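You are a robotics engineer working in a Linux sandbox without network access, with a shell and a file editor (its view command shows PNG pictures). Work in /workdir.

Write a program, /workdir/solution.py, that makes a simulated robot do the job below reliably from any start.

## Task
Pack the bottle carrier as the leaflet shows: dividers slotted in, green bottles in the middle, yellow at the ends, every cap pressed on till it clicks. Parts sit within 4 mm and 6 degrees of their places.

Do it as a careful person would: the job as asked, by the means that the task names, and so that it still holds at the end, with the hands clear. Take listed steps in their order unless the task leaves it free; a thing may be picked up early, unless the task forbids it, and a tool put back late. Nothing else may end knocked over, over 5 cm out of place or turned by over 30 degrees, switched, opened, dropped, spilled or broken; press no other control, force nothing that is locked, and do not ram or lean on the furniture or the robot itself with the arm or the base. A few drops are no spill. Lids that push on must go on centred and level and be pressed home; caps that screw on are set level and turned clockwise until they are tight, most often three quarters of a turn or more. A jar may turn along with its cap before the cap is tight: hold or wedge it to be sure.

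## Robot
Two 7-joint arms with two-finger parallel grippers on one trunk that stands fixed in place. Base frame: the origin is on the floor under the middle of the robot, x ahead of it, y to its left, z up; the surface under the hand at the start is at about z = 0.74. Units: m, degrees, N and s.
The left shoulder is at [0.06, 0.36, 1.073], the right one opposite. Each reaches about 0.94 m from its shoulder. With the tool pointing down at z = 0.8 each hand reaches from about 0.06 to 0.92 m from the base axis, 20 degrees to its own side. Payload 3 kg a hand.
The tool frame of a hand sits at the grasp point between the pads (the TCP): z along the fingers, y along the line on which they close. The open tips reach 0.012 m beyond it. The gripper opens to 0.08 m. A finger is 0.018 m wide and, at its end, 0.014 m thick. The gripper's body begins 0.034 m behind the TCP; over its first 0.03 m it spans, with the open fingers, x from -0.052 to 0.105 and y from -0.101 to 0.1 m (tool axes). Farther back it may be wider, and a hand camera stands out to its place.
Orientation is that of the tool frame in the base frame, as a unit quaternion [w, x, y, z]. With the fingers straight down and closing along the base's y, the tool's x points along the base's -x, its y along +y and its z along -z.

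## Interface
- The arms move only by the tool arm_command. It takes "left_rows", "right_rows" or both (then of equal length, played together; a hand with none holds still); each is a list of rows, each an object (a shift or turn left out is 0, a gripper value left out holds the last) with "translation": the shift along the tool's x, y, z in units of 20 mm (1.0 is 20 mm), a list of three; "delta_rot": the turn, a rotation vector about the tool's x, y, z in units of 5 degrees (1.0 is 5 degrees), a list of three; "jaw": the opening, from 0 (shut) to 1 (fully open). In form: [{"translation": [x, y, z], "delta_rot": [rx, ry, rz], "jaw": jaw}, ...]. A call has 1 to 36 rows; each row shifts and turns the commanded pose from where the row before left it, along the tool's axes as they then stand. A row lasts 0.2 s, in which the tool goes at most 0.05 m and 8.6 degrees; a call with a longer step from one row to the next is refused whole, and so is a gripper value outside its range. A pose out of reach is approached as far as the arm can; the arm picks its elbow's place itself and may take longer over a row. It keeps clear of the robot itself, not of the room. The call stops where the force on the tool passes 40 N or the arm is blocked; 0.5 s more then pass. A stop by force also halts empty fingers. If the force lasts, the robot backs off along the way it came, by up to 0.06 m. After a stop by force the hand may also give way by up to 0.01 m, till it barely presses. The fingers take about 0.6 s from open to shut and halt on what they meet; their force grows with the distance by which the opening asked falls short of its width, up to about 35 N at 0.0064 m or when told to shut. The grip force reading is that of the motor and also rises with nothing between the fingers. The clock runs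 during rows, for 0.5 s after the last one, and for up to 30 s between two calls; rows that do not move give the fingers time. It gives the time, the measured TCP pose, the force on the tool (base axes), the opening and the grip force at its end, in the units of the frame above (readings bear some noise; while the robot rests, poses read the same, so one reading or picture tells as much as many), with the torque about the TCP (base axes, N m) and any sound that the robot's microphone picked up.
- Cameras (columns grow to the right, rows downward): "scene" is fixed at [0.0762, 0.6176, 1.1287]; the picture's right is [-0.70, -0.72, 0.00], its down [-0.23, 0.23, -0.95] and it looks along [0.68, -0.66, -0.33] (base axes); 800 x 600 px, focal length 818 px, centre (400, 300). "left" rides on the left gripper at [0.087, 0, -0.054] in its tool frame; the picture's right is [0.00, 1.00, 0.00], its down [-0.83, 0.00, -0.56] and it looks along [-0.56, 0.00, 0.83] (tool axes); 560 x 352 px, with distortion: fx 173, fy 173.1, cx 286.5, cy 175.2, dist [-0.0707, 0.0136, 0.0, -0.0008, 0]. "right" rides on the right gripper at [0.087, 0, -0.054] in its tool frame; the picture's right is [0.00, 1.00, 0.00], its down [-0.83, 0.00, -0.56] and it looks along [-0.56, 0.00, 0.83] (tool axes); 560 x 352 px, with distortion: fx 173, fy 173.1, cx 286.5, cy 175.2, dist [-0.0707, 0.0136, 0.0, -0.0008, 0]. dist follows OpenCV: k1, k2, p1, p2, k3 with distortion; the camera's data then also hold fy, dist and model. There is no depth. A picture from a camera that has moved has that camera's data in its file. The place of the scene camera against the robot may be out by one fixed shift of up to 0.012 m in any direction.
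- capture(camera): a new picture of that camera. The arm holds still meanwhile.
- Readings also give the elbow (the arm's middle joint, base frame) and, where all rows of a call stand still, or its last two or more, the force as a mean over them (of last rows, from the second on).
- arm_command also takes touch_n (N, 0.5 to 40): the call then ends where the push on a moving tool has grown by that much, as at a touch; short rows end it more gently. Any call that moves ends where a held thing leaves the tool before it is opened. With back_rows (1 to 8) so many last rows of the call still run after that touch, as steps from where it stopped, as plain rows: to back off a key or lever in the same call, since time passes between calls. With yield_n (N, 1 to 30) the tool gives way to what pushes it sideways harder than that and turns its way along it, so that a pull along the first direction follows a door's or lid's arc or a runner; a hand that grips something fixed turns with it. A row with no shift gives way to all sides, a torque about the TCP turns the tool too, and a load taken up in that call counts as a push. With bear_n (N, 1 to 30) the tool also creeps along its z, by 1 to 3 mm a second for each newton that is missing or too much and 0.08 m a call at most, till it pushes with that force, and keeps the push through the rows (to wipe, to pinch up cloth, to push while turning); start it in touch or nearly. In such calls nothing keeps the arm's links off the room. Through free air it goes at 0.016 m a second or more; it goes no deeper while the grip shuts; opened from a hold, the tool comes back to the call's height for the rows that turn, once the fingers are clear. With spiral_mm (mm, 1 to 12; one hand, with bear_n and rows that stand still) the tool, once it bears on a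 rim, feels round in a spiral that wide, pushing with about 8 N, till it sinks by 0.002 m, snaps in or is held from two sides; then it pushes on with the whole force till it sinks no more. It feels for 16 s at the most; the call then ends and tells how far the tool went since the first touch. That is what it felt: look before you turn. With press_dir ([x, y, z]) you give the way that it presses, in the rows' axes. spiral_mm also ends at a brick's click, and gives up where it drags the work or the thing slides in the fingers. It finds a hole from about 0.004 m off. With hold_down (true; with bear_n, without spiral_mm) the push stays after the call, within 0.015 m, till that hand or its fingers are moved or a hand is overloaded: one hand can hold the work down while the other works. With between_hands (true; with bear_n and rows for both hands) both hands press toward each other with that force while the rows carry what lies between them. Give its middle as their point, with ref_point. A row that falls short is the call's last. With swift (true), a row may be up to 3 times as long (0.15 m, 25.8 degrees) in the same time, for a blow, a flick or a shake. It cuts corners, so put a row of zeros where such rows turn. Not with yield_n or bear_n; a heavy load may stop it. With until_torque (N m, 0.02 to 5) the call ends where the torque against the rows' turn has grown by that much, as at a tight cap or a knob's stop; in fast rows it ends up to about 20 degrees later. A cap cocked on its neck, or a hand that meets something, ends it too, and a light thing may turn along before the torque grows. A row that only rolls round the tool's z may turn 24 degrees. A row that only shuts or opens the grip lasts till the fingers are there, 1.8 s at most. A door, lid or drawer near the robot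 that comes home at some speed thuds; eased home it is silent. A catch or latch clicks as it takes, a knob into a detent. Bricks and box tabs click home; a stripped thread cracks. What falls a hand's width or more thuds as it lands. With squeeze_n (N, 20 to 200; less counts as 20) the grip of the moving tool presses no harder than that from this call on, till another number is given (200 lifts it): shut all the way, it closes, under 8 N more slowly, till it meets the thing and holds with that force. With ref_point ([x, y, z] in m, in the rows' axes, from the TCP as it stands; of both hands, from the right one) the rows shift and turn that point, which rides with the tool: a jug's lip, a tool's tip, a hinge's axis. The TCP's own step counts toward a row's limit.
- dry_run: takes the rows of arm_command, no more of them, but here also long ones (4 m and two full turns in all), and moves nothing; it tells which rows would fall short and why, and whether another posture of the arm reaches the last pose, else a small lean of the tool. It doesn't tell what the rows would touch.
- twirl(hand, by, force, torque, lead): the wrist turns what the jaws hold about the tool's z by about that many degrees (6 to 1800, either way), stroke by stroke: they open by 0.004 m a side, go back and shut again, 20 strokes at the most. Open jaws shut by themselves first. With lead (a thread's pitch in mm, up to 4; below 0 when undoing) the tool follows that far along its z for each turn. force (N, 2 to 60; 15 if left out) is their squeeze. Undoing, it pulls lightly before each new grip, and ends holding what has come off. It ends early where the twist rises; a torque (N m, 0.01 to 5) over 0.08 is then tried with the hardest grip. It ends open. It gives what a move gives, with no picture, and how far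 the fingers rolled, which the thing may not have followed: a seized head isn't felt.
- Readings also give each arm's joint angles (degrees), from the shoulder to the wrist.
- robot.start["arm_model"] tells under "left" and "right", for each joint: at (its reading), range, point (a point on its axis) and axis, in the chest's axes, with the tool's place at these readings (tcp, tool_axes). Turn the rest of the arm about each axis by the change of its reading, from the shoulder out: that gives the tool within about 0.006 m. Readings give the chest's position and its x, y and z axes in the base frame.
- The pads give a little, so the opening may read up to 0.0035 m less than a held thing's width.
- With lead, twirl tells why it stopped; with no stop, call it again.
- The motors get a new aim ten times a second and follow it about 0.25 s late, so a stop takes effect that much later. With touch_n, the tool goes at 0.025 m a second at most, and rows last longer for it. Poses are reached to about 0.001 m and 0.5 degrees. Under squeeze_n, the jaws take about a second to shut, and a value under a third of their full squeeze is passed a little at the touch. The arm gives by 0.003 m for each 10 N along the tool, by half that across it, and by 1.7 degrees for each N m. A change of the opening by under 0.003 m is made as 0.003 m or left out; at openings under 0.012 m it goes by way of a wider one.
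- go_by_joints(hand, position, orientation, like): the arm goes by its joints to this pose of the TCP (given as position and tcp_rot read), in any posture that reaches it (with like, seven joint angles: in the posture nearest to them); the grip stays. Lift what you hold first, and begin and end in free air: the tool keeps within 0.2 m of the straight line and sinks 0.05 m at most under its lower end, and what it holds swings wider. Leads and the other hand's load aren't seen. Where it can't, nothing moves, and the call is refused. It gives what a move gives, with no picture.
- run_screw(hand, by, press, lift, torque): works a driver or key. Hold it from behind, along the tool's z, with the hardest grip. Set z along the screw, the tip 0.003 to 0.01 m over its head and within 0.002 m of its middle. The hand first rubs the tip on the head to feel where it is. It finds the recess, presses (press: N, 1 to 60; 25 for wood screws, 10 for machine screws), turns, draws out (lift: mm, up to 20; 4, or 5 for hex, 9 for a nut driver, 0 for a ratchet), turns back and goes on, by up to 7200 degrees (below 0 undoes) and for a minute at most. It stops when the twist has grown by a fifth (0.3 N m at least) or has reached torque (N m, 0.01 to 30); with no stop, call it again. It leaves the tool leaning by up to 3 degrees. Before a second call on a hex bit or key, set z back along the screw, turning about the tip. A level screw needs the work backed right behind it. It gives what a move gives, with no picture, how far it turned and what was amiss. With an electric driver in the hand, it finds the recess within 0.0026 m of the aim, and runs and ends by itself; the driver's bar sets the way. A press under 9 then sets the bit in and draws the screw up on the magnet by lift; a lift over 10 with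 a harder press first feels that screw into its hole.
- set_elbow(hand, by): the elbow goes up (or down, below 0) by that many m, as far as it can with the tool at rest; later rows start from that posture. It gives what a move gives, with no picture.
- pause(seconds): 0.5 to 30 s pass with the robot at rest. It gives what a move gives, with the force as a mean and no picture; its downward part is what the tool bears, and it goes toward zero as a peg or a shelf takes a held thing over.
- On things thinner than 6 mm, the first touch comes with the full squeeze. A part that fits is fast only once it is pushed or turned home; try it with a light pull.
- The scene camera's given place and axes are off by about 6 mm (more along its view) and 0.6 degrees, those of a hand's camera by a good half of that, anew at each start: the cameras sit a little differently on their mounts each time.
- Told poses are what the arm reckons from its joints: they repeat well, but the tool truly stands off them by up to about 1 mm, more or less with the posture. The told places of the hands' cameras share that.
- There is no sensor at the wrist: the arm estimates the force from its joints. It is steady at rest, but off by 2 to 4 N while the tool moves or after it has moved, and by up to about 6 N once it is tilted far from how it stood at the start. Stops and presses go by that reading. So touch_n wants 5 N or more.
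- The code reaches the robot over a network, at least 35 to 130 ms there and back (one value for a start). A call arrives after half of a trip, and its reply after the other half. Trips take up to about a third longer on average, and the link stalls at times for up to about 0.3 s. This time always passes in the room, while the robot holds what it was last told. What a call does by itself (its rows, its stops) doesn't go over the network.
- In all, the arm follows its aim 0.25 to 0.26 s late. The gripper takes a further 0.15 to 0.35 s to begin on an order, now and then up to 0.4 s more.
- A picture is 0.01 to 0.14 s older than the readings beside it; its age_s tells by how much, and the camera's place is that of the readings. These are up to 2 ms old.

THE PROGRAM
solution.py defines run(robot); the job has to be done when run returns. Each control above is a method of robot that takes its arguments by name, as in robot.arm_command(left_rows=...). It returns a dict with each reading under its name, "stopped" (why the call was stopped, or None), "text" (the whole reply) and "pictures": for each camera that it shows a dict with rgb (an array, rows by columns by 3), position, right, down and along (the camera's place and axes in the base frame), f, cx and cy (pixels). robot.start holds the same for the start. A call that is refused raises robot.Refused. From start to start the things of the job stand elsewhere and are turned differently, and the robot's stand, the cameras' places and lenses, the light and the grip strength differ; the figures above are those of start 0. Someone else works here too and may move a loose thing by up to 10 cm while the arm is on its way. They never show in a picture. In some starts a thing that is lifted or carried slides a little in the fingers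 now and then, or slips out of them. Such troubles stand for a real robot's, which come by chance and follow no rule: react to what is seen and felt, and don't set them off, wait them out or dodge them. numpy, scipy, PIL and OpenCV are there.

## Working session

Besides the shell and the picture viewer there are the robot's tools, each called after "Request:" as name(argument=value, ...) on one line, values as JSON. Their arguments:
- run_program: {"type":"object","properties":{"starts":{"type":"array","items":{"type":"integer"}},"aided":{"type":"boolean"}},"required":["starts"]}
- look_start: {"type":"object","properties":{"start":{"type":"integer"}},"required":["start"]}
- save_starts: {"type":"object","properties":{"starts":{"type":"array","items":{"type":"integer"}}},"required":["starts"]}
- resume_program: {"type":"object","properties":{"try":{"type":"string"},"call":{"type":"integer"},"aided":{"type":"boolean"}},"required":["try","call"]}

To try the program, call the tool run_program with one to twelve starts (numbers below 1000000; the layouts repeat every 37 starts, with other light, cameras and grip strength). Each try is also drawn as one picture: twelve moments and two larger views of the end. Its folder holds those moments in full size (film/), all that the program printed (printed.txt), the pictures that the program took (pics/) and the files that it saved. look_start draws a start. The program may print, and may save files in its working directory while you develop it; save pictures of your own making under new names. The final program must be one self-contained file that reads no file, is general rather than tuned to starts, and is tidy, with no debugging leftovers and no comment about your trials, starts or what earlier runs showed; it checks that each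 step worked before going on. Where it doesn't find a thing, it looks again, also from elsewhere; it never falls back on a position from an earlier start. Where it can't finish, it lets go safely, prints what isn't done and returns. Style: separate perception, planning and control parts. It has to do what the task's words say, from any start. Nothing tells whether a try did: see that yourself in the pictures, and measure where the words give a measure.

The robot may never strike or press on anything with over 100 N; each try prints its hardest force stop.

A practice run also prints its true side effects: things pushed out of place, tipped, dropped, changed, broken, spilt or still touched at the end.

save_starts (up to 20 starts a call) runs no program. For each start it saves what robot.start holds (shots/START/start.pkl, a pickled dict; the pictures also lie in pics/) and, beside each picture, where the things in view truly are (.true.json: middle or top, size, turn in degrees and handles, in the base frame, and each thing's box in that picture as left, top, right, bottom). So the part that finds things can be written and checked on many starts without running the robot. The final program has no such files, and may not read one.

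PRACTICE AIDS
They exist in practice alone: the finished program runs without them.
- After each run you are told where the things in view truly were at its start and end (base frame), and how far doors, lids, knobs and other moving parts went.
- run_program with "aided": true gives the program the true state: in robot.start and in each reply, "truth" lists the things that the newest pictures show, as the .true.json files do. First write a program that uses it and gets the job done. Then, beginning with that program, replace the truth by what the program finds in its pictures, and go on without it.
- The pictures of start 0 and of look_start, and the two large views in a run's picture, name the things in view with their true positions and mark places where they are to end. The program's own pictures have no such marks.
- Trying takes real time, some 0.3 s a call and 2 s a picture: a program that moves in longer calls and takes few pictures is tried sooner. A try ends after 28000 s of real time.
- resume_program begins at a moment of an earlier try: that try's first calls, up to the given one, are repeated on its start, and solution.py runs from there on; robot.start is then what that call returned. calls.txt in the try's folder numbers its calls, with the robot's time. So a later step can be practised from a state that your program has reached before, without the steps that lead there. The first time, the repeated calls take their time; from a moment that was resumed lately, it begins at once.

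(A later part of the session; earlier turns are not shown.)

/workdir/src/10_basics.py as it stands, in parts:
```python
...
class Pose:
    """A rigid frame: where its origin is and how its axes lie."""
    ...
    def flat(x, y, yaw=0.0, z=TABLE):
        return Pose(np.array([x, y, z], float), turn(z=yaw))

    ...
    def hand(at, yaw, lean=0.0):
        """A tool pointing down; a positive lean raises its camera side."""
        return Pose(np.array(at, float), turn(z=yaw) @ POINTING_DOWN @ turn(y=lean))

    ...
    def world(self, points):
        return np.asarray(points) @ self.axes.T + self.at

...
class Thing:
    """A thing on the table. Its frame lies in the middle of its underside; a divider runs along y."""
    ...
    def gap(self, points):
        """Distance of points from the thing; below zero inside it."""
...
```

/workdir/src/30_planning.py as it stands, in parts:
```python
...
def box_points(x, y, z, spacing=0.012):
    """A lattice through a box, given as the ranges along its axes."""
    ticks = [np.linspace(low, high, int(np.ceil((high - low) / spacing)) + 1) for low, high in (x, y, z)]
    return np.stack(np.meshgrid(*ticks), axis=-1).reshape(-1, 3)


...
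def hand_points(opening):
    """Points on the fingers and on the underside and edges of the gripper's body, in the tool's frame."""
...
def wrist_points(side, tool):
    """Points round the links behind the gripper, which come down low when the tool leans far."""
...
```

```bash
cd /workdir && cat src/50_job.py
```

```text
# ======================================================================================
# The job
# ======================================================================================

PATIENCE = 45          # steps in a row that may add nothing to the carrier; a setback counts as five
HOVER = 0.042          # of the TCP over a cap or a neck when its place is measured
# Viewpoints of the left hand (x, y, z, yaw); those of the right hand are their mirror images.
VIEWPOINTS = ((0.68, 0.03, 1.02, 0), (0.74, 0.20, 1.03, 0), (0.70, 0.40, 1.03, 0), (0.42, 0.33, 1.05, 0))
MORE_VIEWPOINTS = ((0.52, 0.10, 1.00, 0), (0.72, 0.14, 0.98, -90), (0.76, 0.32, 0.98, -70), (0.56, 0.36, 0.98, 40))
# Where to aim, in mm beside the place that is seen, each time a part has not gone in.
INSERT_OFFSETS = ((0, 0), (0, 0), (1.5, 0), (-1.5, 0), (0, 2), (0, -2))
CAP_OFFSETS = ((0, 0), (1.2, 0), (-1.2, 0), (0.6, 1.1), (0.6, -1.1), (-0.6, 1.1), (-0.6, -1.1), (2.4, 0), (-2.4, 0))


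class Job:
    def __init__(self, robot):
        self.arms = {arm.side: arm for arm in (Arm(robot, "left"), Arm(robot, "right"))}
        self.scene = Scene()
        self.calibrated = self.surveyed = self.inspected = False
        self.rack_pulled = self.rack_returned = self.carrier_returned = False
        self.second_try = None         # the seat that a held part is brought to once more after a setback

    # ---- Looking

    def rest(self, arm):
        if np.linalg.norm(arm.aim.at - rest_pose(arm.side).at) > 0.02:
            arm.travel(rest_pose(arm.side))

    def use(self, side):
        """The arm of this side, with the other one out of its way."""
        self.rest(self.arms[-side])
        return self.arms[side]

    def look_from(self, side, pose):
        arm = self.use(side)
        arm.travel(within_reach(side, pose))
        return arm.look()

    def look_round(self, viewpoints, sides=(1, -1)):
        return [self.look_from(side, Pose.hand((x, side * y, z), side * yaw))
                for side in sides for x, y, z, yaw in viewpoints]

    def look_at_carrier(self, side, height):
        """Two views from above, at right angles to each other."""
        return [self.look_from(side, Pose.hand(self.scene.carrier.pose.at + offset, yaw).at_height(height))
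                for offset, yaw in (((0.06, 0, 0), 0), ((0, -0.02 * side, 0), -90 * side))]

    def look_from_aside(self, arm):
        """What the other hand sees of this hand's load and of the carrier."""
        other = self.arms[-arm.side]
        other.travel(side_viewpoint(other.side, arm.held), FULL_OPENING)
        return other.look()

    def calibrate(self):
        carrier = self.scene.carrier
        views = [arm.look() for arm in self.arms.values()]
        if search_carrier(views)[1] < 0.2:
            views += self.look_round(VIEWPOINTS[:2])
        carrier.pose = search_carrier(views)[0]
        for side, arm in self.arms.items():
            views = self.look_at_carrier(side, 0.965)
            carrier.pose = search_carrier(views)[0]
            carrier.pose, fit = calibrate_hand_camera(arm.camera, views + self.look_round(VIEWPOINTS, [side]), carrier)
            if fit.support < 0.8:
                arm.camera.mount = MOUNT
                raise Setback("the carrier was not seen clearly")
        self.calibrated = True

    def survey(self):
        """Find everything anew. The work goes on without a part that stays unseen, for as long as it can."""
        scene = self.scene
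        views = self.look_round(VIEWPOINTS)
        missing = read_scene(scene, views)
        if missing:
            missing = read_scene(scene, views + self.look_round(MORE_VIEWPOINTS))
        if {"carrier", "rack"} & set(missing):
            raise Setback("not found: " + ", ".join(NAMES[kind] for kind in missing))
        scene.homes = scene.homes or {"carrier": scene.carrier.pose, "rack": scene.rack.pose}
        self.surveyed = True

    def find_carrier_again(self, arm):
        """Look for the carrier from further away; the work cannot go on as planned if it has moved much."""
        scene, before = self.scene, self.scene.carrier.pose
        views = [self.look_from(arm.side, Pose.hand(before.at + offset, 0).at_height(1.08))
                 for offset in ((0.08, 0, 0), (0.04, 0.14 * arm.side, 0))]
        if not find_carrier(scene, views) or distance(before, scene.carrier.pose) > 0.008:
            raise Setback("the carrier is not where it was")

    def follow_carrier(self, arm, view):
        """Correct the carrier's pose, from this view if it bears out what is known."""
        scene, back = self.scene, arm.aim
        pose = carrier_in(scene, [view], [arm.held] if arm.load else [])
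        if pose and distance(pose, scene.carrier.pose) < 0.004:
            scene.carrier.pose = pose
        else:
            self.find_carrier_again(arm)
            arm.travel(back)

    def check_load(self, arm, view, doubted):
        """Correct how the load lies in the hand."""
        if arm.load.kind in DIVIDERS:
            pose = measure_from_aside(self.scene, self.look_from_aside(arm), arm.held, arm.pose, doubted)
        else:
            pose = measure_held(view, arm.held, arm.pose, doubted)
        if pose:
            arm.load.pose = arm.pose.inverse() * pose

    def inspect(self):
        """Make sure that the carrier stands packed, with a cap over every cell."""
        scene = self.scene
        views = self.look_at_carrier(1 if scene.carrier.pose.at[1] > 0 else -1, 1.04)
        if not find_carrier(scene, views):
            raise Setback("the carrier is not where it was")
        for seat in scene.seats:
            if seat.kind == "cap" and not seen_in_seat(scene, seat, views):
                seat.filled = False
        if scene.open_seats():
            raise Setback("a cap is not seen on its bottle")
        self.inspected = True

    # ---- Taking, putting down and sliding

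    def come_over(self, pick, thing):
        """Bring the open fingers over a thing and check from close by where it is; gives the corrected pick."""
        scene, arm = self.scene, self.use(pick.side)
        grip = thing.pose.inverse() * pick.tool
        scene.failed_picks.append(pick)
        views = []
        if thing.kind in DIVIDERS:
            views.append(self.look_from(arm.side, Pose.hand(thing.pose.at, wrap(thing.pose.yaw, 0, 180))
                                        .at_height(CLEAR_HEIGHT + 0.02)))
        arm.travel(pick.tool.at_height(carry_height(pick.tool)), opening_to_pick(grip_width(thing, pick.tool)))
        views.append(arm.look())
        found = track_carrier(scene, views) if thing is scene.carrier else locate(scene, thing, views)
        if found and thing.kind == "cap":
            arm.lower((thing.pose * grip).at_height(TABLE + CAP_HEIGHT + HOVER))
            found = locate(scene, thing, [arm.look()])
        if not found:
            raise Setback(f"the {NAMES[thing.kind]} is not where it was")
        return pick._replace(tool=thing.pose * grip)

    def get_hold(self, pick, thing):
        arm = self.arms[pick.side]
        arm.lower(pick.tool)
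        arm.grip(thing)
        self.scene.failed_picks.pop()
        return arm

    def take(self, pick, thing):
        arm = self.get_hold(self.come_over(pick, thing), thing)
        arm.load = as_gripped(arm.pose, thing)
        self.scene.remove(thing)
        arm.rise()
        return arm

    def put_down(self, arm, reserved=()):
        """Put the load on a free spot of the table, or a divider back into the rack."""
        scene, kind = self.scene, arm.load.kind
        if kind in DIVIDERS:
            put = put_option(arm.side, arm.load, scene.racked[-1].pose, scene.loose)
        else:
            put = plan_parking(scene, arm.side, arm.pose, arm.load, reserved)
        if put.tool is None:
            raise Setback(f"there is no free spot for the {NAMES[kind]}")
        self.use(arm.side).travel(put.tool.shifted(z=RACK_HEIGHT))
        if arm.push(put.tool, GENTLE) > 0.012:
            raise Setback(f"something is in the way of the {NAMES[kind]}")
        thing = arm.load.moved_to(put.tool * arm.load.pose)
        arm.release()
        if kind not in DIVIDERS:
            scene.loose.append(thing)
            if not locate(scene, thing, [arm.look()]):
                raise Setback(f"the {NAMES[kind]} is not where it was put")

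    def clear_away(self, things, reserved=()):
        """Move one of these things, or one that is in their way, to a free spot."""
        plan = plan_clearing(self.scene, things)
        if plan is None:
            raise Setback("a part cannot be gripped where it is")
        pick, thing = plan
        self.second_try = None
        self.put_down(self.take(pick, thing), [*reserved, *things, thing])

    def stand_up(self, thing):
        """Tip a fallen thing up, after making room or bringing it to a better spot if need be."""
        pick = plan_tipping(self.scene, thing)
        if pick.cost > 3:
            return self.clear_away([thing])
        if pick.blockers:
            return self.clear_away(pick.blockers, [thing])
        arm, pick = self.arms[pick.side], self.come_over(pick, thing)
        path = tipping_path(thing, pick.tool, 18)
        if not arm.can_reach(*path):
            raise Setback(f"the {arm.name} arm cannot tip the {NAMES[thing.kind]} up")
        self.get_hold(pick, thing)
        if not arm.try_move(*path, touch_n=2 * GENTLE):
            reached = np.argmin([np.linalg.norm(pose.at - arm.pose.at) for pose in path])
            arm.try_move(*path[reached::-1])
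        elif thing.kind in BOTTLES:
            arm.push(path[-1], GENTLE)
        self.surveyed = False
        arm.release()

    def slide(self, slide, body):
        """Carry out a slide of the carrier or the rack; False if something had to be cleared away first."""
        scene = self.scene
        if slide.blockers:
            self.clear_away(slide.blockers, [body.moved_to(body.pose.shifted(*slide.shift))])
            return False
        if slide.handle is None:
            return True
        arm = self.get_hold(self.come_over(slide.pick, slide.handle), slide.handle)
        start = arm.pose.at
        arm.try_move(arm.aim.shifted(*slide.shift), step=SLOW_STEP, touch_n=2 * GENTLE)
        moved = body.pose.shifted(*((arm.pose.at - start) * [1, 1, 0]))
        arm.release()
        if body is scene.carrier:
            body.pose = moved
            self.follow_carrier(arm, arm.look())
        else:
            scene.move_rack(moved)
        if np.linalg.norm(arm.pose.xy - (start + slide.shift)[:2]) > 0.01:
            raise Setback(f"the {NAMES[body.kind]} did not slide all the way")
        return True

    # ---- Putting parts in

    def insert(self, arm, seat, tool):
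        """Lower a divider into its slots or a bottle into its cell; False if it does not go in."""
        depth, board = CARRIER_HEIGHT - CARRIER_FLOOR, seat.kind in DIVIDERS
        for tries, offset in enumerate(INSERT_OFFSETS):
            arm.travel(tool.shifted(z=depth + 0.05) if board else tool.at_height(carry_height(tool, arm.load)))
            view = arm.look()
            self.follow_carrier(arm, view)
            self.check_load(arm, view, doubted=tries > 0)
            tool = tool_for(self.scene.seated(seat).pose.nudged((*offset, 0, 0, 0, 0)), arm.load, tool)
            if not arm.try_move(tool.at_height(arm.aim.at[2]), tool.shifted(z=depth + 0.01), touch_n=GENTLE):
                continue
            arm.settle(tool.shifted(z=depth + 0.004), 0.0004 if board else 0.001)
            left = arm.push(tool, GENTLE)
            if 0.003 < left < 0.02:
                left = arm.push(tool, 2 * GENTLE)
            if left < 0.007:
                seat.filled = True
                arm.release()
                return True
        return False

    def put_cap_on(self, arm, seat, tool):
        """Set a cap on its neck, let go, and press it home; False if it does not go over the neck."""
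        clicks = arm.clicks
        for tries, offset in enumerate(CAP_OFFSETS):
            bottle = Thing("green", self.scene.seated(seat).pose.at_height(TABLE + CARRIER_FLOOR))
            arm.travel(tool_for(Pose(bottle.pose.world(UP * BOTTLE_HEIGHT)), arm.load, tool)
                       .at_height(TABLE + CARRIER_FLOOR + BOTTLE_HEIGHT + HOVER))
            view = arm.look()
            self.check_load(arm, view, doubted=tries > 0)
            mouth = locate_neck(view, bottle, [arm.held])
            if mouth is None:
                self.find_carrier_again(arm)
                continue
            tool = tool_for(Pose(mouth), arm.load, tool).nudged((*offset, 0, 0, 0, 0))
            arm.settle(tool.shifted(z=0.003))
            home = tool.shifted(z=-CAP_OVERLAP)
            left = arm.push(home, GENTLE)
            if 0.004 < left < 0.012:
                left = arm.push(home, 2 * GENTLE)
            if left < -0.004:
                raise Setback("the cap has met no bottle")
            if left < 0.005:
                seat.filled, seat.clicked = True, arm.clicks > clicks
                arm.release()
                self.press_home(arm, seat, mouth)
                return True
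        return False

    def press_home(self, arm, seat, place):
        """Press on the top of a cap with the shut fingertips till it clicks."""
        cap = self.scene.seated(seat)
        tool = Pose.hand((*place[:2], cap.pose.at[2] + CAP_HEIGHT + FINGERTIP), arm.aim.yaw)
        clicks = arm.clicks
        arm.shut_empty()
        for force in (FIRM, FIRM + 5):
            arm.travel(tool.shifted(z=0.006))
            left = arm.push(tool, force, 0.026)
            seat.clicked |= arm.clicks > clicks
            arm.rise()
            if left < -0.004:
                seat.filled = seat.clicked = False
                raise Setback("a cap is not on its bottle")
            if seat.clicked:
                return
        raise Setback("a cap does not click")

    def deliver(self, arm, seat):
        kind = arm.load.kind
        put = put_option(arm.side, arm.load, self.scene.seated(seat).pose, seat_obstacles(self.scene, seat))
        if put.tool is None or not (self.put_cap_on if kind == "cap" else self.insert)(arm, seat, put.tool):
            raise Setback(f"the {NAMES[kind]} does not go to its place")

    def transfer(self, things, seats):
        plan = plan_transfer(self.scene, things, seats)
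        if plan is None:
            return self.clear_away(things)
        pick, thing, seat = plan
        if pick.blockers:
            return self.clear_away(pick.blockers, [thing])
        self.second_try = seat
        self.deliver(self.take(pick, thing), seat)

    # ---- The order of the work

    def divider_step(self, seat):
        """The rack is pulled within reach if need be, and pushed back before its last divider is taken."""
        scene = self.scene
        if not self.rack_pulled:
            pull = plan_rack_pull(scene)
            if pull.shift is None:
                raise Setback("the dividers are out of reach")
            making_way = plan_work_spot(scene, pull.shift)
            if making_way.handle:
                self.slide(making_way, scene.carrier)
            else:
                self.rack_pulled = self.slide(pull, scene.rack)
        elif len(scene.racked) == 1 and not self.rack_returned:
            self.rack_returned = self.slide(plan_rack_return(scene), scene.rack)
        else:
            self.transfer(scene.racked[-1:], [seat])

    def part_step(self, kind):
        """The bottles or caps that stand go in first; those that have fallen over are stood up after them."""
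        things = [thing for thing in self.scene.loose if thing.kind == kind]
        standing = [thing for thing in things if not thing.tipped]
        if not things:
            raise Setback(f"not found: {NAMES[kind]}")
        if standing:
            self.transfer(standing, self.scene.open_seats(kind))
        else:
            self.stand_up(things[0])

    def step(self):
        """Do the next thing that is due."""
        scene = self.scene
        seat = next(iter(scene.open_seats()), None)
        unclicked = next((seat for seat in scene.seats if not seat.done), None)
        holder = next((arm for arm in self.arms.values() if arm.load), None)
        if not self.calibrated:
            self.calibrate()
        elif holder and self.second_try:
            seat, self.second_try = self.second_try, None
            self.deliver(holder, seat)
        elif holder:
            self.put_down(holder)
        elif not self.surveyed:
            self.survey()
        elif seat and seat.kind in DIVIDERS:
            self.divider_step(seat)
        elif not self.carrier_returned:
            self.carrier_returned = self.slide(plan_packing_spot(scene), scene.carrier)
        elif seat:
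            self.part_step(seat.kind)
        elif unclicked:
            place = scene.seated(unclicked).pose.at
            self.press_home(self.use(1 if place[1] > 0 else -1), unclicked, place)
        else:
            self.inspect()

    def work(self):
        best, patience = 0, PATIENCE
        while not self.inspected and patience > 0:
            try:
                self.step()
                patience -= 1
            except Setback as setback:
                print(f"Looking again: {setback}.")
                self.surveyed = False
                patience -= 5
            done = sum(seat.done for seat in self.scene.seats)
            if done > best:
                best, patience = done, PATIENCE

    def finish(self):
        """Let go of whatever is held, take the hands away, and tell how the job stands."""
        for arm in self.arms.values():
            with suppress(Setback):
                if arm.load:
                    self.put_down(arm)
            with suppress(Setback):
                if arm.load:
                    arm.let_down()
                self.rest(arm)
        left = Counter(NAMES[seat.kind] for seat in self.scene.seats if not seat.done)
        if left:
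            print("Not done: " + ", ".join(f"{count} x {name}" for name, count in left.items()) + ".")
        else:
            print("The carrier is packed." if self.inspected else "Not done: the last check of the packed carrier.")


def run(robot):
    job = Job(robot)
    try:
        job.work()
    finally:
        job.finish()
```

Request:
run_program(starts=[4,12,18], aided=true)

```text
start 4: the program ran to its end; ended at 793 s after 368 calls; force stops 0; side effects: none; picture: runs/030_start4/film.png
truly, at the start (base frame, m): long divider middle [0.841, 0.002, 0.773], turned -66.0 degrees; short divider middle [0.748, -0.039, 0.773], turned -66.0 degrees; short divider middle [0.779, -0.025, 0.773], turned -66.0 degrees; short divider middle [0.81, -0.012, 0.773], turned -66.0 degrees; refill bottle middle [0.609, 0.191, 0.809], turned 99.0 degrees; refill bottle middle [0.707, 0.178, 0.809], turned -19.0 degrees; refill bottle middle [0.656, 0.322, 0.809], turned -20.0 degrees; refill bottle middle [0.823, 0.221, 0.809], turned 54.0 degrees; refill bottle middle [0.634, -0.161, 0.809], turned 93.0 degrees; refill bottle middle [0.723, -0.172, 0.809], turned 150.0 degrees; refill bottle middle [0.667, -0.296, 0.809], turned -143.0 degrees; refill bottle middle [0.843, -0.273, 0.809], turned -135.0 degrees; bottle cap middle [0.467, 0.072, 0.751], turned -153.0 degrees; bottle cap middle [0.546, 0.223, 0.751], turned 64.0 degrees; bottle cap middle [0.491, 0.256, 0.751], turned 112.0 degrees; bottle cap middle [0.552, 0.352, 0.751], turned -20.0 degrees
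truly, at the end (base frame, m): long divider middle [0.841, 0.002, 0.773], turned -66.0 degrees; short divider middle [0.748, -0.039, 0.773], turned -66.0 degrees; short divider middle [0.779, -0.025, 0.773], turned -66.0 degrees; short divider middle [0.81, -0.012, 0.773], turned -66.0 degrees; refill bottle middle [0.328, 0.2, 0.809], turned 83.0 degrees; refill bottle middle [0.707, 0.178, 0.809], turned -19.0 degrees; refill bottle middle [0.42, -0.104, 0.809], turned 152.0 degrees; refill bottle middle [0.823, 0.221, 0.809], turned 54.0 degrees; refill bottle middle [0.634, -0.161, 0.809], turned 93.0 degrees; refill bottle middle [0.723, -0.172, 0.809], turned 150.0 degrees; refill bottle middle [0.667, -0.296, 0.809], turned -143.0 degrees; refill bottle middle [0.843, -0.273, 0.809], turned -135.0 degrees; bottle cap middle [0.425, 0.112, 0.751], turned -166.0 degrees; bottle cap middle [0.545, 0.223, 0.751], turned 64.0 degrees; bottle cap middle [0.64, 0.301, 0.751], turned -105.0 degrees; bottle cap middle [0.466, 0.288, 0.751], turned -117.0 degrees
truth [('tle', array([650., 336.]), 90), ('cap', array([454., 105.]), 89), ('cap', array([545., 356.]), 88), ('cap', array([440., 342.]), 180)] seen ['yellow[647.8 333.5]<90 yaw -135>', 'cap[545.5 355.1]<90 yaw 135>', 'cap[439.5 341.5]<180 yaw -0>', 'cap[452.4 105.1]<90 yaw -12>'] 16
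!! call 140 look 41 in stand_up: the left arm was stopped: stopped in row 13 (left hand): the force on the tool changed by as much as was asked; the commanded pose now lies on the row's line, as far along as the tool got
truth [('tle', array([650., 336.]), 90), ('cap', array([454., 104.]), 90), ('cap', array([545., 356.]), 88), ('cap', array([440., 342.]), 180)] seen ['yellow[647.9 333.6]<90 yaw -135>', 'cap[545.7 355. ]<90 yaw 135>', 'cap[452.8 104.1]<90 yaw -12>', 'cap[440.1 341.9]<180 yaw -0>'] 16
!! call 162 look 50 in stand_up: the left arm was stopped: stopped in row 13 (left hand): the force on the tool changed by as much as was asked; the commanded pose now lies on the row's line, as far along as the tool got
truth [('tle', array([650., 336.]), 90), ('cap', array([454., 104.]), 90), ('cap', array([545., 356.]), 88), ('cap', array([440., 342.]), 180)] seen ['yellow[647.9 333.5]<90 yaw -135>', 'cap[545.7 355. ]<90 yaw 133>', 'cap[452.8 104.2]<90 yaw -11>', 'cap[440.  341.7]<180 yaw -0>'] 16
truth [('tle', array([334., -82.]), 90), ('cap', array([640., 280.]), 88), ('cap', array([440., 342.]), 180)] seen ['yellow[330.6 -82.1]<90 yaw 165>', 'cap[639.5 279.8]<90 yaw -90>', 'cap[439.8 341.6]<180 yaw -0>'] 16
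truth [('cap', array([640., 280.]), 88), ('cap', array([440., 342.]), 180)] seen ['cap[639.5 279.7]<90 yaw -90>', 'cap[439.8 341.6]<180 yaw -0>'] 16
truth [('cap', array([440., 342.]), 180)] seen ['cap[440.  341.8]<180 yaw -0>'] 16
truth [('cap', array([454., 313.]), 88)] seen ['cap[453.3 311.9]<90 yaw 114>'] 16
truth [] seen [] 16
calls 361 looks 115

start 12: the program ran to its end; ended at 152 s after 81 calls; force stops 0; side effects: bc cap2 is still touched; picture: runs/030_start12/film.png
truly, at the start (base frame, m): long divider middle [0.844, 0.029, 0.773], turned -92.0 degrees; short divider middle [0.742, 0.032, 0.773], turned -92.0 degrees; short divider middle [0.776, 0.031, 0.773], turned -92.0 degrees; short divider middle [0.81, 0.03, 0.773], turned -92.0 degrees; refill bottle middle [0.675, 0.173, 0.809], turned -116.0 degrees; refill bottle middle [0.777, 0.152, 0.809], turned -52.0 degrees; refill bottle middle [0.682, 0.316, 0.809], turned 0.0 degrees; refill bottle middle [0.821, 0.239, 0.809], turned 56.0 degrees; refill bottle middle [0.766, -0.104, 0.809], turned 95.0 degrees; refill bottle middle [0.831, -0.186, 0.809], turned 175.0 degrees; refill bottle middle [0.683, -0.258, 0.809], turned 171.0 degrees; refill bottle middle [0.784, -0.272, 0.809], turned -112.0 degrees; bottle cap middle [0.563, 0.177, 0.751], turned 62.0 degrees; bottle cap middle [0.435, 0.212, 0.751], turned -140.0 degrees; bottle cap middle [0.611, 0.264, 0.751], turned 58.0 degrees; bottle cap middle [0.528, 0.295, 0.751], turned -17.0 degrees
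truly, at the end (base frame, m): long divider middle [0.844, 0.029, 0.773], turned -92.0 degrees; short divider middle [0.742, 0.032, 0.773], turned -92.0 degrees; short divider middle [0.776, 0.031, 0.773], turned -92.0 degrees; short divider middle [0.81, 0.03, 0.773], turned -92.0 degrees; refill bottle middle [0.675, 0.173, 0.809], turned -116.0 degrees; refill bottle middle [0.777, 0.152, 0.809], turned -52.0 degrees; refill bottle middle [0.682, 0.316, 0.809], turned 0.0 degrees; refill bottle middle [0.821, 0.239, 0.809], turned 56.0 degrees; refill bottle middle [0.766, -0.104, 0.809], turned 95.0 degrees; refill bottle middle [0.831, -0.186, 0.809], turned 175.0 degrees; refill bottle middle [0.683, -0.258, 0.809], turned 171.0 degrees; refill bottle middle [0.784, -0.272, 0.809], turned -112.0 degrees; bottle cap middle [0.563, 0.177, 0.751], turned 62.0 degrees; bottle cap middle [0.423, 0.162, 0.754], turned 43.0 degrees; bottle cap middle [0.62, 0.223, 0.904], turned 54.0 degrees; bottle cap middle [0.576, 0.353, 0.754], turned -169.0 degrees
Traceback (most recent call last):
  File "solution.py", line 2065, in run
    arm.travel(tool); arm.release()
    ~~~~~~~~~~^^^^^^
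  File "solution.py", line 1497, in travel
    self.lower(goal)
    ~~~~~~~~~~^^^^^^
  File "solution.py", line 1500, in lower
    self.move(goal, step=SLOW_STEP, touch_n=GENTLE + 1)
    ~~~~~~~~~^^^^^^^^^^^^^^^^^^^^^^^^^^^^^^^^^^^^^^^^^^
  File "solution.py", line 1474, in move
    raise Setback(f"the {self.name} arm was stopped: {self.reply['stopped'] or 'out of reach'}")
<run_path>.Setback: the left arm was stopped: out of reach

calls 81 looks 28

start 18: the program ran to its end; ended at 119 s after 67 calls; force stops 0; side effects: none; picture: runs/030_start18/film.png
truly, at the start (base frame, m): long divider middle [0.896, 0.055, 0.773], turned -97.0 degrees; short divider middle [0.795, 0.067, 0.773], turned -97.0 degrees; short divider middle [0.828, 0.063, 0.773], turned -97.0 degrees; short divider middle [0.862, 0.059, 0.773], turned -97.0 degrees; refill bottle middle [0.69, 0.21, 0.809], turned -85.0 degrees; refill bottle middle [0.762, 0.204, 0.809], turned -62.0 degrees; refill bottle middle [0.844, 0.206, 0.809], turned -6.0 degrees; refill bottle middle [0.808, 0.284, 0.809], turned 46.0 degrees; refill bottle middle [0.651, -0.121, 0.809], turned 130.0 degrees; refill bottle middle [0.813, -0.155, 0.809], turned 128.0 degrees; refill bottle middle [0.727, -0.207, 0.809], turned -164.0 degrees; refill bottle middle [0.841, -0.256, 0.809], turned -96.0 degrees; bottle cap middle [0.588, 0.143, 0.751], turned -170.0 degrees; bottle cap middle [0.715, 0.325, 0.751], turned 54.0 degrees; bottle cap middle [0.498, 0.312, 0.751], turned -19.0 degrees; bottle cap middle [0.569, 0.378, 0.751], turned 91.0 degrees
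truly, at the end (base frame, m): 
!! call 67 look 25 in take: the cap slipped out of the left hand
Traceback (most recent call last):
  File "solution.py", line 2060, in run
    arm=job.take(pick,thing)
  File "solution.py", line 2032, in g
    try: return f(self,*a,**k)
                ~^^^^^^^^^^^^^
  File "solution.py", line 1697, in take
    arm.rise()
    ~~~~~~~~^^
  File "solution.py", line 1480, in rise
    self.move(self.aim.at_height(height), step=SLOW_STEP)
    ~~~~~~~~~^^^^^^^^^^^^^^^^^^^^^^^^^^^^^^^^^^^^^^^^^^^^
  File "solution.py", line 1473, in move
    if not self.try_move(*goals, **options):
           ~~~~~~~~~~~~~^^^^^^^^^^^^^^^^^^^
  File "solution.py", line 1468, in try_move
    if not self._send(rows, **options):
           ~~~~~~~~~~^^^^^^^^^^^^^^^^^
  File "solution.py", line 1983, in _send
    try: return _send0(self,rows,**o)
                ~~~~~~^^^^^^^^^^^^^^^
  File "solution.py", line 1447, in _send
    raise Setback(f"the {NAMES[kind]} slipped out of the {self.name} hand")
<run_path>.Setback: the cap slipped out of the left hand

calls 67 looks 26
```

```bash
cd /workdir && ls runs | tail -5 && sed -n '/stand_up/,$p' runs/030_start4/log.txt | cut -c1-260 | head -150
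```

```text
028_start4
029_start4
030_start12
030_start18
030_start4
stand_up [call 112] yellow[647.8 333.5]<90 yaw -135>
clear_away [call 112] ['green[609.2 191. ]'] ['yellow[647.8 333.5]<90 yaw -135>']
take [call 112] opt(0.0,1,yaw -60,lean 0) green[609.2 191. ]
  look 37 call 115 left [609.1 190.8 925. ] yaw -60 j 6
    locate green True sup 0.83 n 29 weak 1.00 v [0.2 0.1] true-est [-0.4 -0.1 -0.5] dyaw 9.0
    grip green w 0.0204 at [609.4 191.2 876.9] F 18.2
put_down [call 119] left ['yellow[647.8 333.5]<90 yaw -135>', 'green[609.4 191.1]', 'green[609.4 191.1]']
    plan_parking opt(0.0,1,yaw -60,lean 0)
    call 122 t=245.3 left {'touch_n': 7.0} at [465.8 200.9 876.8] F [0.1 2.5 1.8] w 0.0204 ["stopped in row 7 (left hand): touch 
    push 7.0 left -0.1 side [0.2 1.1]
  look 38 call 125 left [465.1 200.2 924.6] yaw -60 j 8
      moved [4] refill bottle [609. 191. 809.]->[465. 201. 809.] tilt 0 yaw 98.0
    locate green True sup 0.89 n 31 weak 0.80 v [-1.4  0. ] true-est [-0.2 -0.1 -0.5] dyaw 68.0
stand_up [call 125] yellow[647.8 333.5]<90 yaw -135>
clear_away [call 125] ['green[465.2 201.1]'] ['yellow[647.8 333.5]<90 yaw -135>']
take [call 125] opt(0.0,1,yaw -60,lean 0) green[465.2 201.1]
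  look 39 call 127 left [465.1 200.1 924.6] yaw -60 j 8
    locate green True sup 0.91 n 32 weak 0.80 v [0. 0.] true-est [-0.3 -0.1 -0.5] dyaw 68.0
    grip green w 0.0204 at [465.3 201.5 877.3] F 19.0
put_down [call 131] left ['yellow[647.8 333.5]<90 yaw -135>', 'green[465.3 201.1]', 'green[465.3 201.1]']
    plan_parking opt(0.0,1,yaw -75,lean 0)
    call 134 t=267.9 left {'touch_n': 7.0} at [329.4 199.7 877.5] F [-0.2  2.6  1.2] w 0.0204 ["stopped in row 8 (left hand): touch 
    push 7.0 left 0.2 side [ 0.1 -0.4]
  look 40 call 137 left [328.6 200.2 924.7] yaw -75 j 20
      moved [4] refill bottle [465. 201. 809.]->[328. 200. 809.] tilt 0 yaw 83.0
    locate green True sup 0.91 n 32 weak 1.00 v [-0.4 -1.7] true-est [-0.2  0.1 -0.5] dyaw 68.0
stand_up [call 137] yellow[647.8 333.5]<90 yaw -135>
  look 41 call 139 left [600.6 284.5 927.3] yaw -135 j 2
    locate yellow True sup 1.00 n 40 weak 1.00 v [ 0.5 -0.6  0.2] true-est [1.6 2.2 1. ] dyaw -0.3
    call 140 t=281.7 left {'touch_n': 8.0} at [601.6 284.7 766.9] F [-0.7  2.1  1.3] w 0.0384 ["stopped in row 13 (left hand): touch 
!! call 140 look 41 in stand_up: the left arm was stopped: stopped in row 13 (left hand): the force on the tool changed by as much as was asked; the commanded pose now lies on the row's line, as far along as the tool got
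survey [call 140]
  look 42 call 143 left [ 679.6   29.7 1019.6] yaw -0 j 19
  look 43 call 145 left [ 738.7  199.8 1029.9] yaw -0 j 7
  look 44 call 147 left [ 699.2  398.9 1030.3] yaw -0 j -6
  look 45 call 149 left [ 419.1  327.8 1049.4] yaw 0 j -3
  look 46 call 152 right [ 680.4  -29.3 1020.1] yaw -0 j -2
  look 47 call 154 right [ 740.3 -200.4 1030.2] yaw -0 j -16
  look 48 call 156 right [ 699.9 -400.5 1030.3] yaw -0 j -37
  look 49 call 158 right [ 419.5 -329.6 1049.7] yaw -0 j -32
    carrier_in sup 0.99 n 276 weak 0.43 v [0. 0. 0.] [641.9  -0.1] 0.1
    read_scene missing [] carrier [641.9  -0.1] rack [794.5 -17.9] 23.6 green[ 722.7 -171.5] green[822.8 220.9] green[ 666.7 -296. ] green[328.3 199.9] yellow[647.9 333.6]<90 yaw -135> yellow[ 843.  -272.4] yellow[ 634.5 -161.5] yellow[706.6 177.7] cap[545.7 3
truth [('tle', array([650., 336.]), 90), ('cap', array([454., 104.]), 90), ('cap', array([545., 356.]), 88), ('cap', array([440., 342.]), 180)] seen ['yellow[647.9 333.6]<90 yaw -135>', 'cap[545.7 355. ]<90 yaw 135>', 'cap[452.8 104.1]<90 yaw -12>', 'cap[440.1
stand_up [call 158] yellow[647.9 333.6]<90 yaw -135>
  look 50 call 161 left [600.3 285.7 927.5] yaw -135 j 8
    locate yellow True sup 1.00 n 40 weak 1.00 v [-0.  -0.5  0.3] true-est [2.  1.8 1. ] dyaw -0.2
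    call 162 t=339.7 left {'touch_n': 8.0} at [601.1 286.9 765.8] F [-0.3  2.9  0.8] w 0.0384 ["stopped in row 13 (left hand): touch 
!! call 162 look 50 in stand_up: the left arm was stopped: stopped in row 13 (left hand): the force on the tool changed by as much as was asked; the commanded pose now lies on the row's line, as far along as the tool got
survey [call 162]
  look 51 call 165 left [ 679.    29.5 1019.3] yaw -0 j 22
  look 52 call 167 left [ 739.6  199.4 1029.9] yaw -0 j 10
  look 53 call 169 left [ 699.1  399.3 1029.5] yaw -0 j -2
  look 54 call 171 left [ 420.4  329.6 1049.4] yaw 0 j 2
  look 55 call 174 right [ 679.9  -29.4 1019.8] yaw -0 j -7
  look 56 call 176 right [ 740.1 -199.9 1030.1] yaw -0 j -21
  look 57 call 178 right [ 699.7 -399.7 1030.1] yaw -0 j -46
  look 58 call 180 right [ 420.1 -329.7 1050.7] yaw -0 j -40
    carrier_in sup 0.99 n 278 weak 0.71 v [-0.2 -0.1 -0. ] [641.7  -0.2] 0.0
    read_scene missing [] carrier [641.7  -0.2] rack [794.5 -18.3] 23.5 green[ 722.4 -171.6] green[822.8 220.8] green[ 666.2 -296.1] green[328.3 199.6] yellow[647.9 333.5]<90 yaw -135> yellow[ 634.3 -161.7] yellow[ 842.5 -272.4] yellow[706.5 177.7] cap[545.7 3
truth [('tle', array([650., 336.]), 90), ('cap', array([454., 104.]), 90), ('cap', array([545., 356.]), 88), ('cap', array([440., 342.]), 180)] seen ['yellow[647.9 333.5]<90 yaw -135>', 'cap[545.7 355. ]<90 yaw 133>', 'cap[452.8 104.2]<90 yaw -11>', 'cap[440. 
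stand_up [call 180] yellow[647.9 333.5]<90 yaw -135>
clear_away [call 180] ['yellow[647.9 333.5]<90 yaw -135>']
take [call 180] opt(0.0,1,yaw -135,lean 0) yellow[647.9 333.5]<90 yaw -135>
  look 59 call 183 left [647.5 333.2 923.6] yaw -135 j 11
    locate yellow True sup 1.00 n 40 weak 1.00 v [0.2 1.2 0.2] true-est [3.  3.3 1. ] dyaw -0.2
    grip yellow w 0.0442 at [646.6 332.9 761.3] F 22.9
put_down [call 187] left ['yellow[647.  332.7]<90 yaw -135>', 'yellow[647.  332.7]<90 yaw -135>']
    plan_parking opt(0.1,1,yaw 180,lean 0)
    call 190 t=412.4 left {'touch_n': 7.0} at [329.9  58.8 761.2] F [ 0.5  2.2 -1.1] w 0.0442 ["stopped in row 7 (left hand): touch 
    push 7.0 left -0.1 side [ 0.1 -1.1]
  look 60 call 193 left [329.6  59.5 924.8] yaw -180 j 35
      moved [6] refill bottle [650. 336. 763.]->[335.  62. 763.] tilt 90 yaw 90.0
    locate yellow True sup 1.00 n 40 weak 1.00 v [-2.  -0.9 -0.1] true-est [4.1 0.2 1. ] dyaw -0.1
stand_up [call 193] cap[545.7 355. ]<90 yaw 133>
clear_away [call 193] ['cap[545.7 355. ]<90 yaw 133>']
take [call 193] opt(0.0,1,yaw -47,lean 0) cap[545.7 355. ]<90 yaw 133>
  look 61 call 195 left [545.7 355.1 925.4] yaw -47 j 3
    locate cap True sup 0.95 n 21 weak 1.00 v [-0.4  1.2 -1. ] true-est [ 0.  -0.  -0.5] dyaw 7.9
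  look 62 call 197 left [545.  355.5 803.9] yaw -46 j 2
    locate cap True sup 0.95 n 21 weak 0.86 v [-0.4  0.5 -0.2] true-est [ 0.1 -0.6 -0.5] dyaw 7.7
    grip cap w 0.0284 at [545.5 356.5 755.9] F 22.8
put_down [call 201] left ['cap[544.9 356.6]<90 yaw 134>', 'cap[544.9 356.6]<90 yaw 134>']
    plan_parking opt(0.5,1,yaw 90,lean 0)
    call 204 t=447.3 left {'touch_n': 7.0} at [640.2 280.2 755.8] F [-0.5  1.3  2.6] w 0.0284 ["stopped in row 8 (left hand): touch 
    push 7.0 left -0.1 side [-0.4 -0.3]
  look 63 call 207 left [640.  280.3 924.7] yaw 90 j 18
      moved [14] bottle cap [545. 356. 754.]->[640. 280. 754.] tilt 88 yaw -172.0
    locate cap True sup 1.00 n 22 weak 1.00 v [-1.   0.3 -0.4] true-est [ 0.3  0.4 -0.5] dyaw 7.6
stand_up [call 207] cap[452.8 104.2]<90 yaw -11>
clear_away [call 207] ['yellow[330.9  61.8]<90 yaw -180>'] ['cap[452.8 104.2]<90 yaw -11>']
take [call 207] opt(0.1,1,yaw -180,lean 0) yellow[330.9  61.8]<90 yaw -180>
  look 64 call 209 left [330.9  61.8 926.4] yaw -180 j 37
    locate yellow True sup 1.00 n 40 weak 1.00 v [-0. -0.  0.] true-est [4.  0.1 1. ] dyaw -0.0
    grip yellow w 0.0438 at [330.9  61.7 762.7] F 22.8
put_down [call 213] left ['cap[452.8 104.2]<90 yaw -11>', 'yellow[331.   61.9]<90 yaw -180>', 'yellow[331.   61.9]<90 yaw -180>']
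    plan_parking opt(0.0,1,yaw 165,lean 0)
    call 216 t=482.5 left {'touch_n': 7.0} at [330.2 -80.6 762.9] F [-1.4  2.2  1.7] w 0.0438 ["stopped in row 8 (left hand): touch 
    push 7.0 left 0.2 side [ 0.2 -0.5]
  look 65 call 219 left [330.2 -80.6 925.7] yaw 165 j 38
      moved [6] refill bottle [335.  62. 763.]->[334. -82. 763.] tilt 90 yaw 75.0
    locate yellow True sup 1.00 n 40 weak 1.00 v [ 0.4 -0.5 -0.4] true-est [ 3.7 -1.   1. ] dyaw -0.4
stand_up [call 219] cap[452.8 104.2]<90 yaw -11>
  look 66 call 222 right [457.4 103.6 926.9] yaw -11 j -2
    locate cap True sup 1.00 n 22 weak 1.00 v [0.7 0.4 2.1] true-est [ 0.7 -0.4 -0.5] dyaw -0.5
  look 67 call 224 right [457.8 102.9 803.8] yaw -14 j 2
    locate cap True sup 1.00 n 22 weak 1.00 v [ 0.1 -0.2  0.8] true-est [ 1.  -0.5 -0.5] dyaw 0.3
    grip cap w 0.0282 at [457.7 103.5 758.8] F 22.9
survey [call 230]
  look 68 call 233 left [ 680.1   30.2 1019.3] yaw -0 j 8
      moved [12] bottle cap [454. 104. 754.]->[425. 112. 751.] tilt 0 yaw -166.0
  look 69 call 235 left [ 740.6  200.6 1030.1] yaw -0 j -4
  look 70 call 237 left [ 700.   400.1 1031. ] yaw -0 j -20
  look 71 call 239 left [ 419.9  328.4 1050.4] yaw -0 j -16
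  look 72 call 242 right [ 680.6  -30.3 1020.4] yaw -0 j 43
  look 73 call 244 right [ 740.4 -200.4 1030. ] yaw -0 j 30
  look 74 call 246 right [ 699.8 -399.9 1030.7] yaw -0 j 21
  look 75 call 248 right [ 420.2 -331.1 1050. ] yaw -0 j 25
    carrier_in sup 1.00 n 278 weak 1.00 v [0.2 0.  0.1] [641.9  -0.2] 0.1
    read_scene missing [] carrier [641.9  -0.2] rack [794.9 -18.2] 23.7 green[ 722.5 -171.7] green[822.9 221. ] green[ 666.5 -296.1] green[328.2 199.9] yellow[706.7 177.8] yellow[ 634.5 -161.7] yellow[ 842.7 -272.5] yellow[330.6 -82.1]<90 yaw 165> cap[639.5 27
truth [('tle', array([334., -82.]), 90), ('cap', array([640., 280.]), 88), ('cap', array([440., 342.]), 180)] seen ['yellow[330.6 -82.1]<90 yaw 165>', 'cap[639.5 279.8]<90 yaw -90>', 'cap[439.8 341.6]<180 yaw -0>'] 16
stand_up [call 248] yellow[330.6 -82.1]<90 yaw 165>
  look 76 call 250 right [264.5 -66.3 926.5] yaw 166 j 62
    locate yellow True sup 1.00 n 40 weak 1.00 v [-0.5 -0.5  0.2] true-est [ 2.7 -0.6  1. ] dyaw -0.2
    grip yellow w 0.0204 at [265.9 -65.4 761.9] F 22.9
    call 256 t=584.2 right {'touch_n': 7.0} at [ 420.6 -104.3  879.8] F [ 3.7 -1.5 -1.4] w 0.0202 ["stopped in row 2 (right hand): touch 
    push 7.0 left 1.3 side [0.8 0.5]
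survey [call 258]
  look 77 call 261 left [ 681.4   30.7 1020.4] yaw 0 j 2
      moved [6] refill bottle [334. -82. 763.]->[ 420. -104.  809.] tilt 0 yaw 152.0
  look 78 call 263 left [ 740.2  201.2 1029.9] yaw 0 j -10
  look 79 call 265 left [ 700.7  400.4 1030.3] yaw -0 j -28
  look 80 call 267 left [ 419.9  329.7 1050. ] yaw -0 j -24
  look 81 call 270 right [ 679.7  -29.5 1020.4] yaw 0 j 0
  look 82 call 272 right [ 739.9 -200.3 1029.1] yaw 0 j -12
  look 83 call 274 right [ 699.  -400.2 1030.4] yaw -0 j -32
  look 84 call 276 right [ 419.5 -329.6 1050. ] yaw -0 j -27
    carrier_in sup 0.99 n 270 weak 0.43 v [-0.  -0.1 -0.1] [641.9  -0.3] 0.0
    read_scene missing [] carrier [641.9  -0.3] rack [794.7 -18.2] 23.5 green[ 722.5 -171.7] green[823.  220.8] green[ 666.5 -296.1] green[328.1 199.6] yellow[ 842.7 -272.3] yellow[ 634.5 -161.6] yellow[706.7 177.7] yellow[ 419.5 -105. ] cap[639.5 279.7]<90 ya
truth [('cap', array([640., 280.]), 88), ('cap', array([440., 342.]), 180)] seen ['cap[639.5 279.7]<90 yaw -90>', 'cap[439.8 341.6]<180 yaw -0>'] 16
stand_up [call 276] cap[639.5 279.7]<90 yaw -90>
  look 85 call 279 left [639.7 274.6 926.8] yaw 90 j 25
    locate cap True sup 0.95 n 21 weak 0.86 v [ 0.1  0.2 -0.1] true-est [ 0.4  0.5 -0.5] dyaw 7.5
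  look 86 call 281 left [639.2 273.7 803.7] yaw 90 j 34
    locate cap True sup 0.95 n 21 weak 0.86 v [ 0.3  0.9 -0.4] true-est [-0.   1.4 -0.5] dyaw 7.1
    grip cap w 0.0284 at [639.3 273.6 757.8] F 22.4
survey [call 287]
  look 87 call 289 left [ 680.    29.6 1020.9] yaw -0 j 9
      moved [14] bottle cap [640. 280. 754.]->[640. 301. 751.] tilt 0 yaw -105.0
  look 88 call 291 left [ 740.2  199.  1029.6] yaw -0 j -3
  look 89 call 293 left [ 699.7  399.7 1029.6] yaw 0 j -20
```

View /workdir/runs/030_start4/film.png

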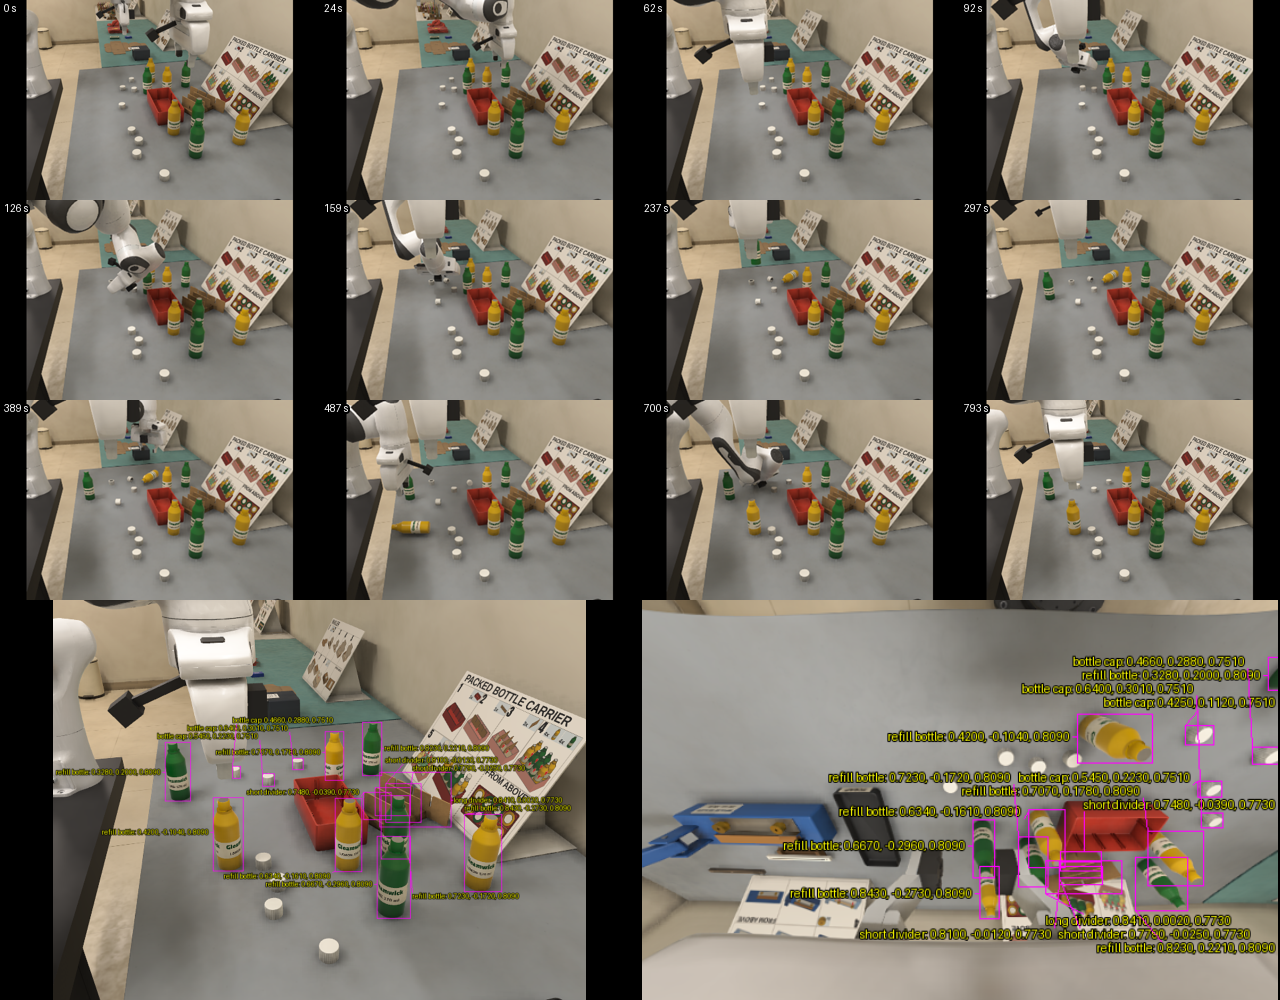

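```bash
cd /workdir && cat > t34.py <<'E'
from dv import *
tool=Pose.hand((0.6016,0.2847,0.7669),-135,45)
dense=box_points((-0.052,0.036),(-0.101,0.101),(-0.10,-0.034),0.003)
for n,c in (('a',(0.5455,0.223)),('b',(0.545,0.356)),('c',(0.44,0.342))):
    cap=Thing('cap',Pose.flat(*c))
    print(n,'dense gap',cap.gap(tool.world(dense)).min(),'model gap',cap.gap(tool.world(hand_points(0.038))).min())
print('lowest',tool.world(dense)[:,2].min(), wrist_points(1,tool)[:,2].min())
E
python t34.py; sed -n '/look 89/,$p' runs/030_start4/log.txt | grep -v '  look' | cut -c1-220
```

```text
a dense gap 0.0006573593128807106 model gap 0.00807312252977395
b dense gap 0.03460187314913834 model gap 0.03461639427279411
c dense gap 0.03943428780200006 model gap 0.040820373921815443
lowest 0.7541720779386422 0.7826817459305202
    carrier_in sup 0.98 n 275 weak 0.29 v [-0.2  0.   0. ] [641.7  -0.2] 0.0
    read_scene missing [] carrier [641.7  -0.2] rack [794.5 -18.3] 23.6 green[822.9 220.9] green[ 722.4 -171.6] green[ 666.4 -296. ] green[328.3 199.9] yellow[ 842.5 -272.3] yellow[ 634.3 -161.5] yellow[706.7 177.7] yell
truth [('cap', array([440., 342.]), 180)] seen ['cap[440.  341.8]<180 yaw -0>'] 16
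stand_up [call 304] cap[440.  341.8]<180 yaw -0>
    locate cap True sup 1.00 n 36 weak 1.00 v [-0.6  0.3] true-est [-0.6 -0.1  0. ] dyaw 70.0
    locate cap True sup 1.00 n 36 weak 1.00 v [0.3 0.5] true-est [-0.3 -0.6  0. ] dyaw 70.0
    grip cap w 0.0276 at [439.7 343.  758.7] F 23.0
survey [call 315]
      moved [15] bottle cap [440. 342. 751.]->[454. 313. 754.] tilt 88 yaw -151.0
    carrier_in sup 0.98 n 279 weak 0.43 v [ 0.2 -0.1  0. ] [641.9  -0.3] 0.1
    read_scene missing [] carrier [641.9  -0.3] rack [794.6 -18.4] 23.6 green[ 722.4 -171.6] green[823.1 220.7] green[ 666.4 -296. ] green[328.1 199.9] yellow[ 634.4 -161.5] yellow[ 842.5 -272.3] yellow[706.9 177.6] yell
truth [('cap', array([454., 313.]), 88)] seen ['cap[453.3 311.9]<90 yaw 114>'] 16
stand_up [call 332] cap[453.3 311.9]<90 yaw 114>
    locate cap True sup 0.95 n 21 weak 1.00 v [-1.5  0.5 -2.3] true-est [-0.1  0.3 -0.5] dyaw 3.1
    locate cap True sup 0.73 n 16 weak 1.00 v [0.2 0.  0.1] true-est [ 0.1  0.3 -0.5] dyaw 3.2
    grip cap w 0.0284 at [451.7 317.  758.5] F 23.1
survey [call 343]
      moved [15] bottle cap [454. 313. 754.]->[466. 288. 751.] tilt 0 yaw -117.0
    carrier_in sup 1.00 n 275 weak 1.00 v [-0.   0.3 -0. ] [641.9   0. ] 0.1
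    read_scene missing [] carrier [641.9   0. ] rack [794.7 -18. ] 23.5 green[823. 221.] green[ 722.5 -171.4] green[ 666.4 -295.9] green[327.9 199.9] yellow[ 634.4 -161.4] yellow[ 842.7 -272.4] yellow[706.7 177.8] yellow
truth [] seen [] 16
calls 361 looks 115
```

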